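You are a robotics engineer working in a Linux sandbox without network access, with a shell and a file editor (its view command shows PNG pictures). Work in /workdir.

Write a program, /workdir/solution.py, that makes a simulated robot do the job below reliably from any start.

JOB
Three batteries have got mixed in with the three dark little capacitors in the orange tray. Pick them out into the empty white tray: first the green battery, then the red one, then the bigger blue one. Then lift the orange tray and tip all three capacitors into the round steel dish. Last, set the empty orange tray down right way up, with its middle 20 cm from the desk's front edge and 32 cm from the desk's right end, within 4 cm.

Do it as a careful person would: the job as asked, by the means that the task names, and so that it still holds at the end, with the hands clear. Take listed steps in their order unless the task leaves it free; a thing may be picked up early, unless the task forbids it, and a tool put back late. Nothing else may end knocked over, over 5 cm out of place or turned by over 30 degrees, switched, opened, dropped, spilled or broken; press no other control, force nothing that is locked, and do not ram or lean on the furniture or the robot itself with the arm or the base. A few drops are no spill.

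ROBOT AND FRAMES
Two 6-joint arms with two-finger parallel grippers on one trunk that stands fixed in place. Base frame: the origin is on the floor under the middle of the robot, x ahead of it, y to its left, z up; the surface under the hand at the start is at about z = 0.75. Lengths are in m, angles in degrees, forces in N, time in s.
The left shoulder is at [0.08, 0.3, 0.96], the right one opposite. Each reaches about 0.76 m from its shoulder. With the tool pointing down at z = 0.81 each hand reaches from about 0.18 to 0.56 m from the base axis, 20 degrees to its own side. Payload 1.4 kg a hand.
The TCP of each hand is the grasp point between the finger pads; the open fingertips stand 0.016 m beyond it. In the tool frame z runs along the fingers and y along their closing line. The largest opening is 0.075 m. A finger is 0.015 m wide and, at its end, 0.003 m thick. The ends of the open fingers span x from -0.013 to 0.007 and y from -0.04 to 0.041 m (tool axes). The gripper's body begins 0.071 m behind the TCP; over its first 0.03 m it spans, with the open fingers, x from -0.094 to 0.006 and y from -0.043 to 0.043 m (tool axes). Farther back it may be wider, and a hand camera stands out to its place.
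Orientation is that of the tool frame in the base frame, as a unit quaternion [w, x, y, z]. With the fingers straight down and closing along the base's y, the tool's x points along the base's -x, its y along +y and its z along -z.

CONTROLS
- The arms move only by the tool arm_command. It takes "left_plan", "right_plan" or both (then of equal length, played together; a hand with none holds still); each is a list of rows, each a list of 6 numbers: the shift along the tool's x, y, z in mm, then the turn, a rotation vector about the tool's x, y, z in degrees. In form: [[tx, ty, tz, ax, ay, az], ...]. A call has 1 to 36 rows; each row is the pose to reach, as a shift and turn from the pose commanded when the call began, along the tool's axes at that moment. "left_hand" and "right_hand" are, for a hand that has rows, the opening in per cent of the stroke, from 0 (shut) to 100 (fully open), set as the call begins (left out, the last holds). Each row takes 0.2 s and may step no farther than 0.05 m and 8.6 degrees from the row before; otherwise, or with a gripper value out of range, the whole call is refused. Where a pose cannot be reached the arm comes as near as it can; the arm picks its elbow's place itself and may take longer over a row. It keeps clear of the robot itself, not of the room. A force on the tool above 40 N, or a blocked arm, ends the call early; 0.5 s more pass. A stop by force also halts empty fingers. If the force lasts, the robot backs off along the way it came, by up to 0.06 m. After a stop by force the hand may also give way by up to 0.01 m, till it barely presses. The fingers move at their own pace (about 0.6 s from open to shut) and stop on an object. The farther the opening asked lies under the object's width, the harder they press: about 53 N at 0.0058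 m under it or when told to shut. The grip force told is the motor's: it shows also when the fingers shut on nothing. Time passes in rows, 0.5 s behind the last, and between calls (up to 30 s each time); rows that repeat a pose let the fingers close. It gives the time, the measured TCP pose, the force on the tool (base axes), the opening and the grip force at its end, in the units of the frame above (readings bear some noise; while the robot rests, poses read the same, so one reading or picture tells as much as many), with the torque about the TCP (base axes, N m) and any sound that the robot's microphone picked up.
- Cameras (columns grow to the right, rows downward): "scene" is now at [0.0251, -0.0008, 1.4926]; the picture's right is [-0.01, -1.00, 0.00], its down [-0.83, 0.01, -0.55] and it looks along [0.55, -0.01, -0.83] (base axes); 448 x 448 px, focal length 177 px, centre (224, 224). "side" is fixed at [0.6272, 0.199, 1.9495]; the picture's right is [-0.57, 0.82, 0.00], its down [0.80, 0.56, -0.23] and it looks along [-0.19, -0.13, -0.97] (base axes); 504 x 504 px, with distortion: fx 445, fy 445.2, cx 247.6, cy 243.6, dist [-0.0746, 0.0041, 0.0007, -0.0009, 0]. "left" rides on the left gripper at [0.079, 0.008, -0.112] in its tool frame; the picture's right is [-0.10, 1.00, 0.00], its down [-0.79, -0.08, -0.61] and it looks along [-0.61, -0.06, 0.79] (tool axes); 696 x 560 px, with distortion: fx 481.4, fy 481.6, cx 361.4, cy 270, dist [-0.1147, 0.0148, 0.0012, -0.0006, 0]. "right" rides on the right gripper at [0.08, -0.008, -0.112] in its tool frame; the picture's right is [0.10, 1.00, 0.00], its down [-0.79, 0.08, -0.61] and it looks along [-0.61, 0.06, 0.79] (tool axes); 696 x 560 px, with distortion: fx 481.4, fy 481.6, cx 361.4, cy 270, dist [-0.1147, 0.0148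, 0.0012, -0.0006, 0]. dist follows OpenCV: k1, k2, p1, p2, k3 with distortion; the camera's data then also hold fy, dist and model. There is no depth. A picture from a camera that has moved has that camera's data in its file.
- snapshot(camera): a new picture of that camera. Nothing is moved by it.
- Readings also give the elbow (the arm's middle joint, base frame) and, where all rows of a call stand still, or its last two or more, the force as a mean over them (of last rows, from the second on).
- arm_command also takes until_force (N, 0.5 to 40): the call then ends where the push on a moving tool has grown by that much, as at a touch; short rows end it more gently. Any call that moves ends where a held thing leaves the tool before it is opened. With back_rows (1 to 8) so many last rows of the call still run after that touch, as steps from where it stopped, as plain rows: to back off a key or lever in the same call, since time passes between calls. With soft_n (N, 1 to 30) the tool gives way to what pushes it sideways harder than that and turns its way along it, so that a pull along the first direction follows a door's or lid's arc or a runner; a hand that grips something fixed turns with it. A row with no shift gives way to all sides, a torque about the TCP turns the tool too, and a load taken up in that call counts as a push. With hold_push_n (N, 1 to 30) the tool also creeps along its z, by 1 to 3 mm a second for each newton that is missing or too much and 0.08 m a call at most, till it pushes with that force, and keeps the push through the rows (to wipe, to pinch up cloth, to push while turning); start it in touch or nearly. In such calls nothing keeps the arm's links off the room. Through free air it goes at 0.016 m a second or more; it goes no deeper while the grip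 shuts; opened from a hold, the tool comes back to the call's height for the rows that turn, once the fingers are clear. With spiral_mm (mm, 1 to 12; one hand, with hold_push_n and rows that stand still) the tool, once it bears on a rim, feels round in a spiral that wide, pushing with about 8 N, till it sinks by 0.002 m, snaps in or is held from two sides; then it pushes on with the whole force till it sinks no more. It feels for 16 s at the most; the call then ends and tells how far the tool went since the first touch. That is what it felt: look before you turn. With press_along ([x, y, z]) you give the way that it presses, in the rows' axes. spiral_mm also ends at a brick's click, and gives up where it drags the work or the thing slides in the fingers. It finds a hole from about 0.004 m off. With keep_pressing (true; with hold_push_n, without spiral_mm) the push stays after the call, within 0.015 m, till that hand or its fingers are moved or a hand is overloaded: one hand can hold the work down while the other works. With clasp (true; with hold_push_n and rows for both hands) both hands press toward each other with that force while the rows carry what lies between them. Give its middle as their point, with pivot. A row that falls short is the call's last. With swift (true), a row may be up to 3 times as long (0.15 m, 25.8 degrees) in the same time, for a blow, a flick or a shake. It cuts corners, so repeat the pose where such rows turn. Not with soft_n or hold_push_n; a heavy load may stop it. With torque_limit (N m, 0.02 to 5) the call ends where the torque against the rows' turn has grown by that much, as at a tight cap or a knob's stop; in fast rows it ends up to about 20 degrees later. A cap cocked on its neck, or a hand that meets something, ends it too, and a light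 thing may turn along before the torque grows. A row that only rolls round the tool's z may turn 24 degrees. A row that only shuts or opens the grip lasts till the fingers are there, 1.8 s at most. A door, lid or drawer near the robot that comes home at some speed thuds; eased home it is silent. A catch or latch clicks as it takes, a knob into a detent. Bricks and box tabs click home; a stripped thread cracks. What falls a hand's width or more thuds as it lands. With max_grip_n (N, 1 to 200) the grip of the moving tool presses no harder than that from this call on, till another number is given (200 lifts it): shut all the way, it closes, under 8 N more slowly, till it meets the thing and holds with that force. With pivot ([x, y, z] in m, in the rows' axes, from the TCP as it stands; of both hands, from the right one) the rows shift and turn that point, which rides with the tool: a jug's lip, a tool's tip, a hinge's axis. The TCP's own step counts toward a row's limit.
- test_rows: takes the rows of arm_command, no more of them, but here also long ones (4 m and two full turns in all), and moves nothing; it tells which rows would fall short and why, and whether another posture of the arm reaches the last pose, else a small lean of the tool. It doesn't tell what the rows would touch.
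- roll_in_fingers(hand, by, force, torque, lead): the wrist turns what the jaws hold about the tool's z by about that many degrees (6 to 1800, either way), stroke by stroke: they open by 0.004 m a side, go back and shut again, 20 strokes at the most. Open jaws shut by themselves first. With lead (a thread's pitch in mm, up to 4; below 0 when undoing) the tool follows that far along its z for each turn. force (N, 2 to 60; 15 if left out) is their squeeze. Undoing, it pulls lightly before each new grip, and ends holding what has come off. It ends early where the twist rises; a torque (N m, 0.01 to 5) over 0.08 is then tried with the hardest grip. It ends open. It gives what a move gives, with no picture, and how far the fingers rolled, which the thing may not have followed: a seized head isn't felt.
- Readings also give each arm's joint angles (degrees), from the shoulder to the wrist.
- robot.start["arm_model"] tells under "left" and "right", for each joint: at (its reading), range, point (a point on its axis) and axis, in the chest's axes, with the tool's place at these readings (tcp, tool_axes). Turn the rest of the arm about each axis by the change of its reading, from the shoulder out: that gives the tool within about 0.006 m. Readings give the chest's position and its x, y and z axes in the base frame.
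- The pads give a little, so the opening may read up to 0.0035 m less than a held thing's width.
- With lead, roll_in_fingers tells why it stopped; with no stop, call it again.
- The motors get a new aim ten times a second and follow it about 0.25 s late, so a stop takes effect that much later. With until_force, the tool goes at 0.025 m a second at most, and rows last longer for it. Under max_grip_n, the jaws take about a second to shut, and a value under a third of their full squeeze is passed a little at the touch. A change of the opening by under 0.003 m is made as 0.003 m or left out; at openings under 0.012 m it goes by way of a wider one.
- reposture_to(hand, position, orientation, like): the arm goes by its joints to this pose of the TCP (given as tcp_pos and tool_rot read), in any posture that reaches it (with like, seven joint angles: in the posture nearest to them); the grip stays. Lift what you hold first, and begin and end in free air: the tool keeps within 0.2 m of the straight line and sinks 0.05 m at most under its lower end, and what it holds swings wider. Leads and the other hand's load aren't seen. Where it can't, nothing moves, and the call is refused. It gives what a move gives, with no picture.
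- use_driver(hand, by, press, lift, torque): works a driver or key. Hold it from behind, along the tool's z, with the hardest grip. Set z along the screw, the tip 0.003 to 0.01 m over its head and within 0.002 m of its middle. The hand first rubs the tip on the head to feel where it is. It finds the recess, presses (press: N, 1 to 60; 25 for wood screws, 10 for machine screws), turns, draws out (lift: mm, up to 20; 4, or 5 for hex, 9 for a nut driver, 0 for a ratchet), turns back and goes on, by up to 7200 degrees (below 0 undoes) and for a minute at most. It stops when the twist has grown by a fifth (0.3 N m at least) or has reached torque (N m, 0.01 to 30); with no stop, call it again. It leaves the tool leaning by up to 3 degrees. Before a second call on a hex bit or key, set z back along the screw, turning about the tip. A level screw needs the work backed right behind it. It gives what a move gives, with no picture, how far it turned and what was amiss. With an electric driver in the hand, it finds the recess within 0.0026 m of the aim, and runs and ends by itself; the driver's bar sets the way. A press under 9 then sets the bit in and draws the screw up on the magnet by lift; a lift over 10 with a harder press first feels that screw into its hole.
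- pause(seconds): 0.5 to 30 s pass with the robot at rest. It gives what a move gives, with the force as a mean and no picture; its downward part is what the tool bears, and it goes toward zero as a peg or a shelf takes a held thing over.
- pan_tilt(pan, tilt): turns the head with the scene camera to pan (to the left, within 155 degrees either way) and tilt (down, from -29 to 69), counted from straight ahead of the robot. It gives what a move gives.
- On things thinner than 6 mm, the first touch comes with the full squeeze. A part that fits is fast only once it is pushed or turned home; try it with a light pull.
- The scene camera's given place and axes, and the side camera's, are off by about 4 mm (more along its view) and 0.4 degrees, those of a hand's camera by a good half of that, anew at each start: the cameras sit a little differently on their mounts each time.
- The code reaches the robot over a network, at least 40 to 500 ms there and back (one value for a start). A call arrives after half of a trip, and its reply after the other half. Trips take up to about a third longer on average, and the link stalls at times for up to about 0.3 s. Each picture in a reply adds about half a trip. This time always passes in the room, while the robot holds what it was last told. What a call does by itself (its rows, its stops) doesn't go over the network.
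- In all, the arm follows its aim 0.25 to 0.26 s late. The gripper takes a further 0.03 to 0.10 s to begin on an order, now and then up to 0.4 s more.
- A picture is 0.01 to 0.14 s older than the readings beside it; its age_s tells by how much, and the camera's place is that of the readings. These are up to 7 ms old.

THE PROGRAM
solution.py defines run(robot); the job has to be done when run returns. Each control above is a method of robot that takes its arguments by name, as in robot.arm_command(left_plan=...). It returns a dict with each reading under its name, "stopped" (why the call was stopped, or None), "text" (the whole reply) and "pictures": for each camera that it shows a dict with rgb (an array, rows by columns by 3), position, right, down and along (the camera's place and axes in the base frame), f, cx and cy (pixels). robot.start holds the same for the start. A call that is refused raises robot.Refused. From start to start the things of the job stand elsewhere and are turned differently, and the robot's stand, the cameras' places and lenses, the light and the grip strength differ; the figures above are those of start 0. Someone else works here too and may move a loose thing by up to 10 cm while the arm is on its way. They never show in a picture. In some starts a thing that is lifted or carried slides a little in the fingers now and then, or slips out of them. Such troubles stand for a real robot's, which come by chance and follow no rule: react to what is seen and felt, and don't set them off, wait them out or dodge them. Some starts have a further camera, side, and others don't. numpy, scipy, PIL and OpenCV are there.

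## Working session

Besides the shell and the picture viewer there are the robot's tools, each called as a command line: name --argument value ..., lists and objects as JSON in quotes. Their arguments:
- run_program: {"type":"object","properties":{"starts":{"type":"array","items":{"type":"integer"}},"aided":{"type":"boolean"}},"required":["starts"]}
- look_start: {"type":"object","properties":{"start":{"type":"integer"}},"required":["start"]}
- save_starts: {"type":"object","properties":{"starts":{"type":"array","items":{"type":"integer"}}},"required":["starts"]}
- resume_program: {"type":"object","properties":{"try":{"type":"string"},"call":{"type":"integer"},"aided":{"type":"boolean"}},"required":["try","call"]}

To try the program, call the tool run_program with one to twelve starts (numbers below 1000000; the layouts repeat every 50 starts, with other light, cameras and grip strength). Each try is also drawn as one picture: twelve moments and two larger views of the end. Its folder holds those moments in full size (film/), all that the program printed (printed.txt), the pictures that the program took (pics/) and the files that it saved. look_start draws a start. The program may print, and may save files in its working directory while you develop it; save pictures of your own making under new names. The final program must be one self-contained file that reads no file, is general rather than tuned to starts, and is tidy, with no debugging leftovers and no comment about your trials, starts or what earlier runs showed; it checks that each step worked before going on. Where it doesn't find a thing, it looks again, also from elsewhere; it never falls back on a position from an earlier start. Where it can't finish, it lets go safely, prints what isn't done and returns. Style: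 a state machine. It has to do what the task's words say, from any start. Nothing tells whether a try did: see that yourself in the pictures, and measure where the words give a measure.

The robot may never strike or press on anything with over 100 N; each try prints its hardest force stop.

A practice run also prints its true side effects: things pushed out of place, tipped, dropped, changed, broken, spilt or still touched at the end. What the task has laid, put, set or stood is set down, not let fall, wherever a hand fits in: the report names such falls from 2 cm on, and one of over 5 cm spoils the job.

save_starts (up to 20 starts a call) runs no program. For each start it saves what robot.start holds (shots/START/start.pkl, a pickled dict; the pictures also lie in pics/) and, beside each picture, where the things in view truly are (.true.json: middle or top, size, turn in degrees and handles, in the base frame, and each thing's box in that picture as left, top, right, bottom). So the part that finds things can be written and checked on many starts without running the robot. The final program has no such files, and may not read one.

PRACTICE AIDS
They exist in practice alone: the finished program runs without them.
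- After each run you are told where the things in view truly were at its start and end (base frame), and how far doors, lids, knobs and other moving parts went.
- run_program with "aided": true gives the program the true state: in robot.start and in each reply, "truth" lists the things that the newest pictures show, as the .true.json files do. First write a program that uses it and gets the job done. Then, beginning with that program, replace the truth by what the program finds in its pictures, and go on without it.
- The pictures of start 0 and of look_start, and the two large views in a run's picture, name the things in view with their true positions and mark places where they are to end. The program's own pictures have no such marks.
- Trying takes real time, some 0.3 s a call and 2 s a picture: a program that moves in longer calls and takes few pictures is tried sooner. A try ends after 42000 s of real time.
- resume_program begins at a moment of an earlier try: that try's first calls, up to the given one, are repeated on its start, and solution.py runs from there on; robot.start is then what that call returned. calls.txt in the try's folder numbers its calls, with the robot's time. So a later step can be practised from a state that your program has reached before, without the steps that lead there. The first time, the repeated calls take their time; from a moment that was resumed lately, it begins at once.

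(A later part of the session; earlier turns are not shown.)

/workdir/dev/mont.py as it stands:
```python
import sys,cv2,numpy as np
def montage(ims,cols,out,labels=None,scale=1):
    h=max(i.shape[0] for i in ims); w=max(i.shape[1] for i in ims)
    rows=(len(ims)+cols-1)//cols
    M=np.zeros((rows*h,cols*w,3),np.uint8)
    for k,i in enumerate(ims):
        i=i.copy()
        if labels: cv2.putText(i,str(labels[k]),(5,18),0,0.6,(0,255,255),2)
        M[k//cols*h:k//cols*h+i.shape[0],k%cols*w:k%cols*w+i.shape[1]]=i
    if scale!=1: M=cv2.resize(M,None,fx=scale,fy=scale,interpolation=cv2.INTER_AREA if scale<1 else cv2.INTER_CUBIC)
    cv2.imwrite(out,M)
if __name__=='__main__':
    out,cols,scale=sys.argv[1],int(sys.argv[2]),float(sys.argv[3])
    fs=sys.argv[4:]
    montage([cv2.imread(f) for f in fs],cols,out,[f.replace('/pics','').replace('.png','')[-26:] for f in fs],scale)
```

View /workdir/dev/m1.png

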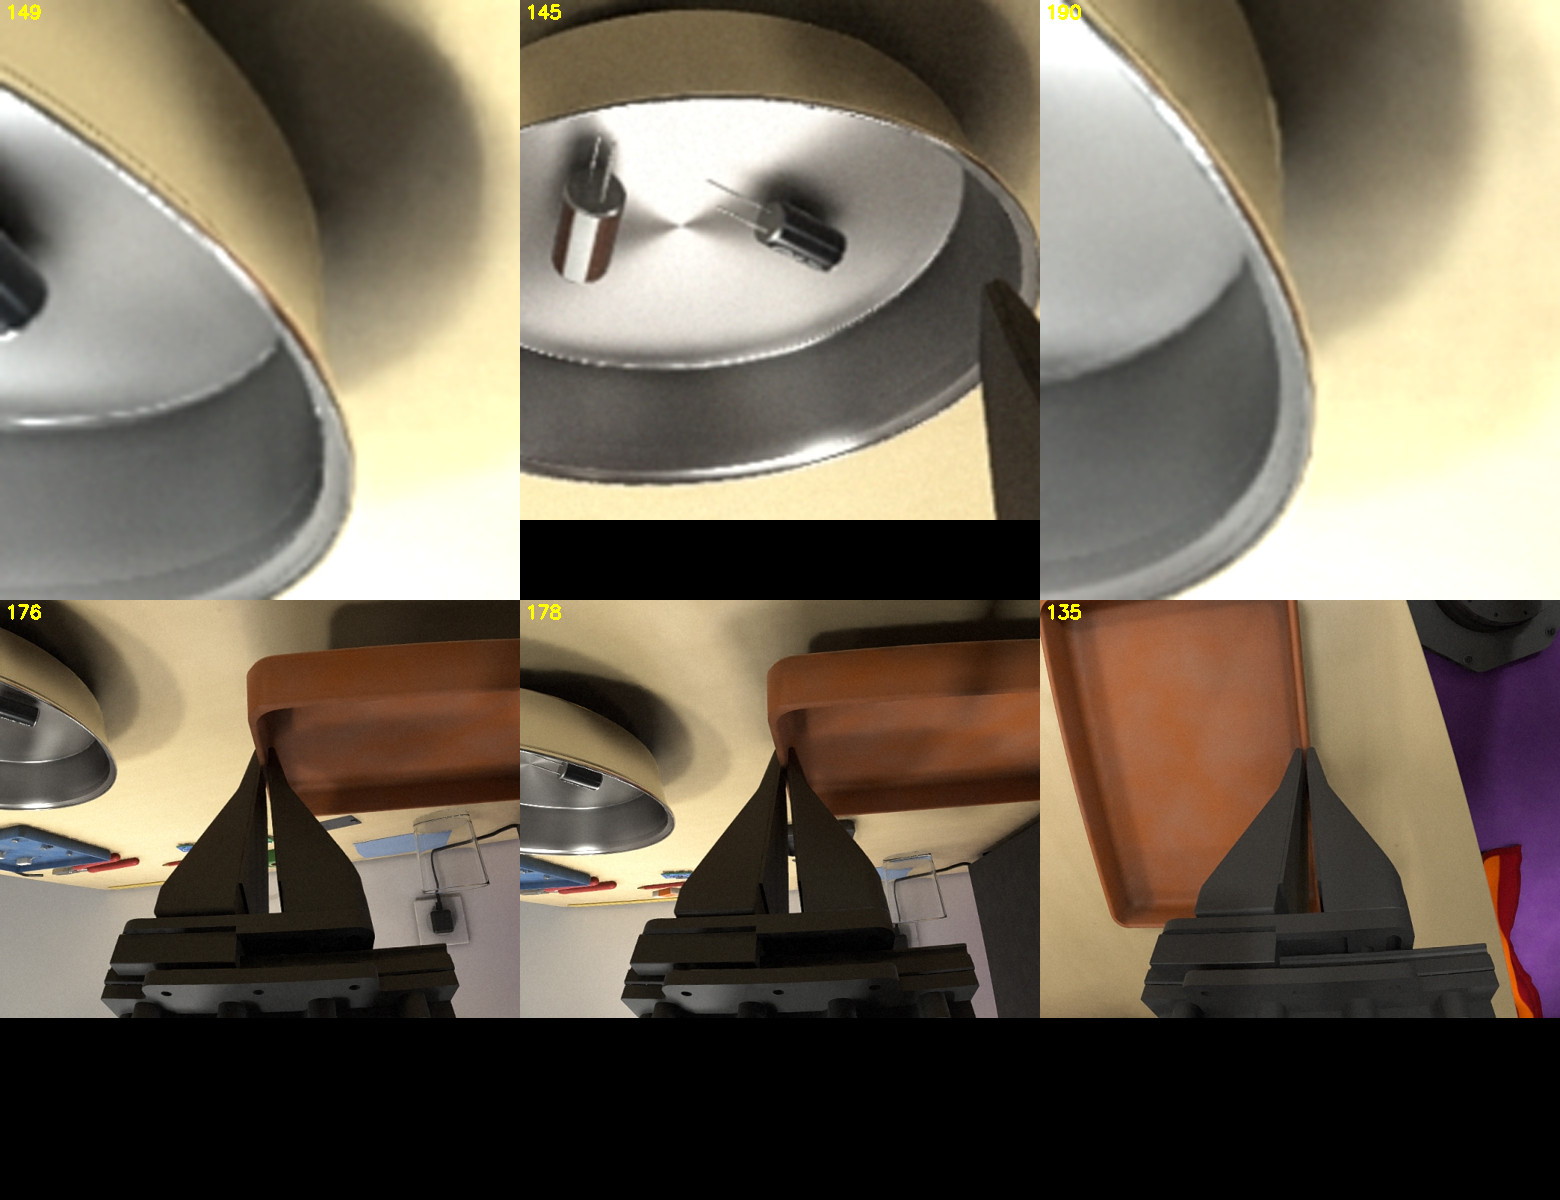

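```bash
cd /workdir/dev; ls ../runs/055_start335/pics/*scene.png | xargs -n1 basename | tr '\n' ' '; cat > chk335.py <<'E'
import cv2,glob,numpy as np
from mont import montage
fs=sorted(glob.glob('../runs/055_start335/pics/*scene.png'))
fs=fs[:2]+fs[-7:]
ims=[cv2.resize(cv2.imread(f)[165:215,243:305],(496,400),interpolation=cv2.INTER_CUBIC) for f in fs]
montage(ims,3,'m1.png',[f[-13:] for f in fs])
E
python3 chk335.py
```

```text
000_scene.png 004_scene.png 074_scene.png 124_scene.png 128_scene.png 147_scene.png 156_scene.png 188_scene.png 219_scene.png 220_scene.png 
```

View /workdir/dev/m1.png

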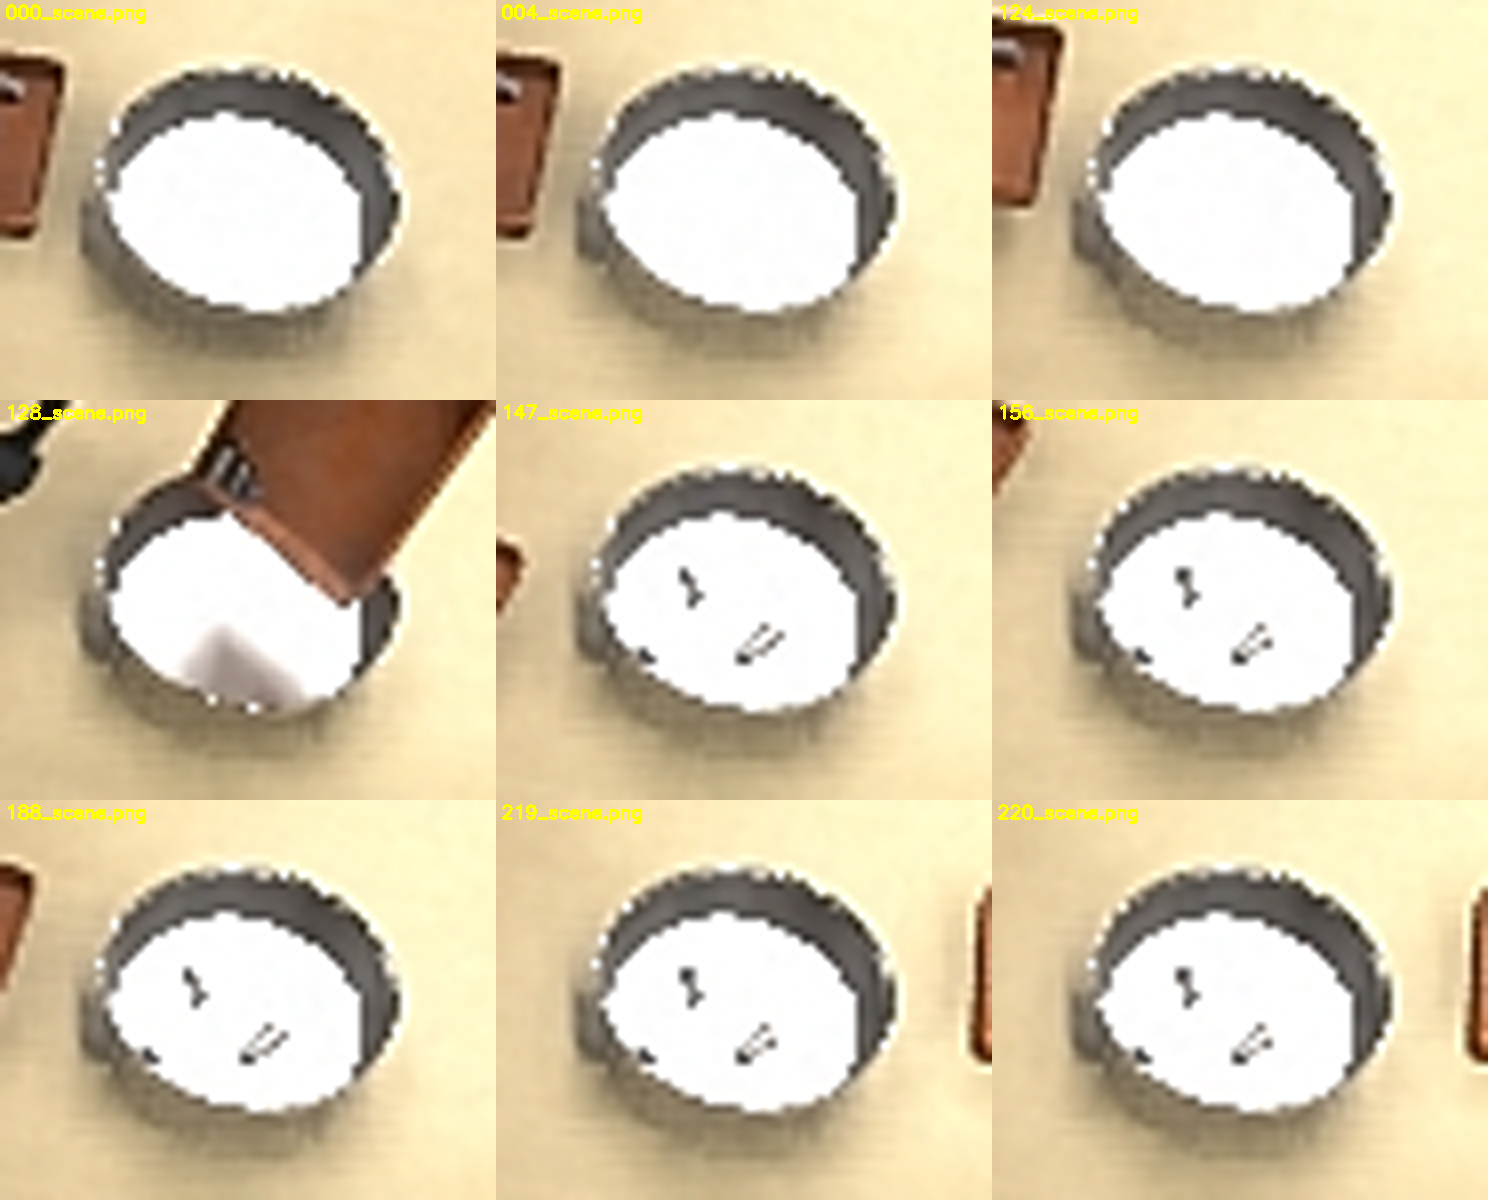

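```bash
cd /workdir; python3 -m py_compile solution.py && echo compiles; cmp solution.py runs/056_start339/solution.py && echo "same as last tried"; grep -nE "^(import|from) " solution.py; grep -niE "open\(|pickle|imread|imwrite|truth|debug|trial|start [0-9]|np\.load|np\.save" solution.py; grep -n "print(" solution.py; sed -n 1,25p solution.py
```

```text
compiles
same as last tried
9:import copy
10:import itertools
11:from dataclasses import dataclass
12:from functools import partial
14:import cv2
15:import numpy as np
16:from scipy import ndimage
17:from scipy.optimize import least_squares
18:from scipy.spatial import cKDTree
19:from scipy.spatial.transform import Rotation
323:    error = least_squares(lambda trial: (view.project(tips - trial) - seen).ravel(), np.zeros(3), x_scale=1e-3).x
464:        values = least_squares(lambda trial: np.r_[0.4 * softened(misses(trial), softness), trial], values,
1357:                print("A place on the desk is passed over:", trouble)
1708:            print("Trouble:", trouble)
1716:            print("Trouble while giving up:", trouble)
1717:    print("Not done: " + "; ".join(job.not_done()) if job.not_done() else "The job is done.")
"""Sort three batteries out of the orange tray, tip its capacitors into the steel dish, put the tray away.

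The head camera finds the desk and gives rough places. Close up, the known shapes of the trays and of the
dish are fitted to the hand camera's picture, which also tells how far the hand is off its readings.
The left hand moves the batteries. The tray goes to whichever hand can tip it, or put it away, more easily.
Capacitors that miss the dish are put back into the tray and tipped again.
Lengths are in metres, angles in degrees, poses are 4 x 4 matrices.
"""
import copy
import itertools
from dataclasses import dataclass
from functools import partial

import cv2
import numpy as np
from scipy import ndimage
from scipy.optimize import least_squares
from scipy.spatial import cKDTree
from scipy.spatial.transform import Rotation

DESK_Z = 0.75
WORK_DEPTH, WORK_WIDTH = 0.31, 0.60  # loose things are looked for so far from the desk's edge and to either side
GOAL_FROM_FRONT, GOAL_FROM_RIGHT = 0.20, 0.32
```

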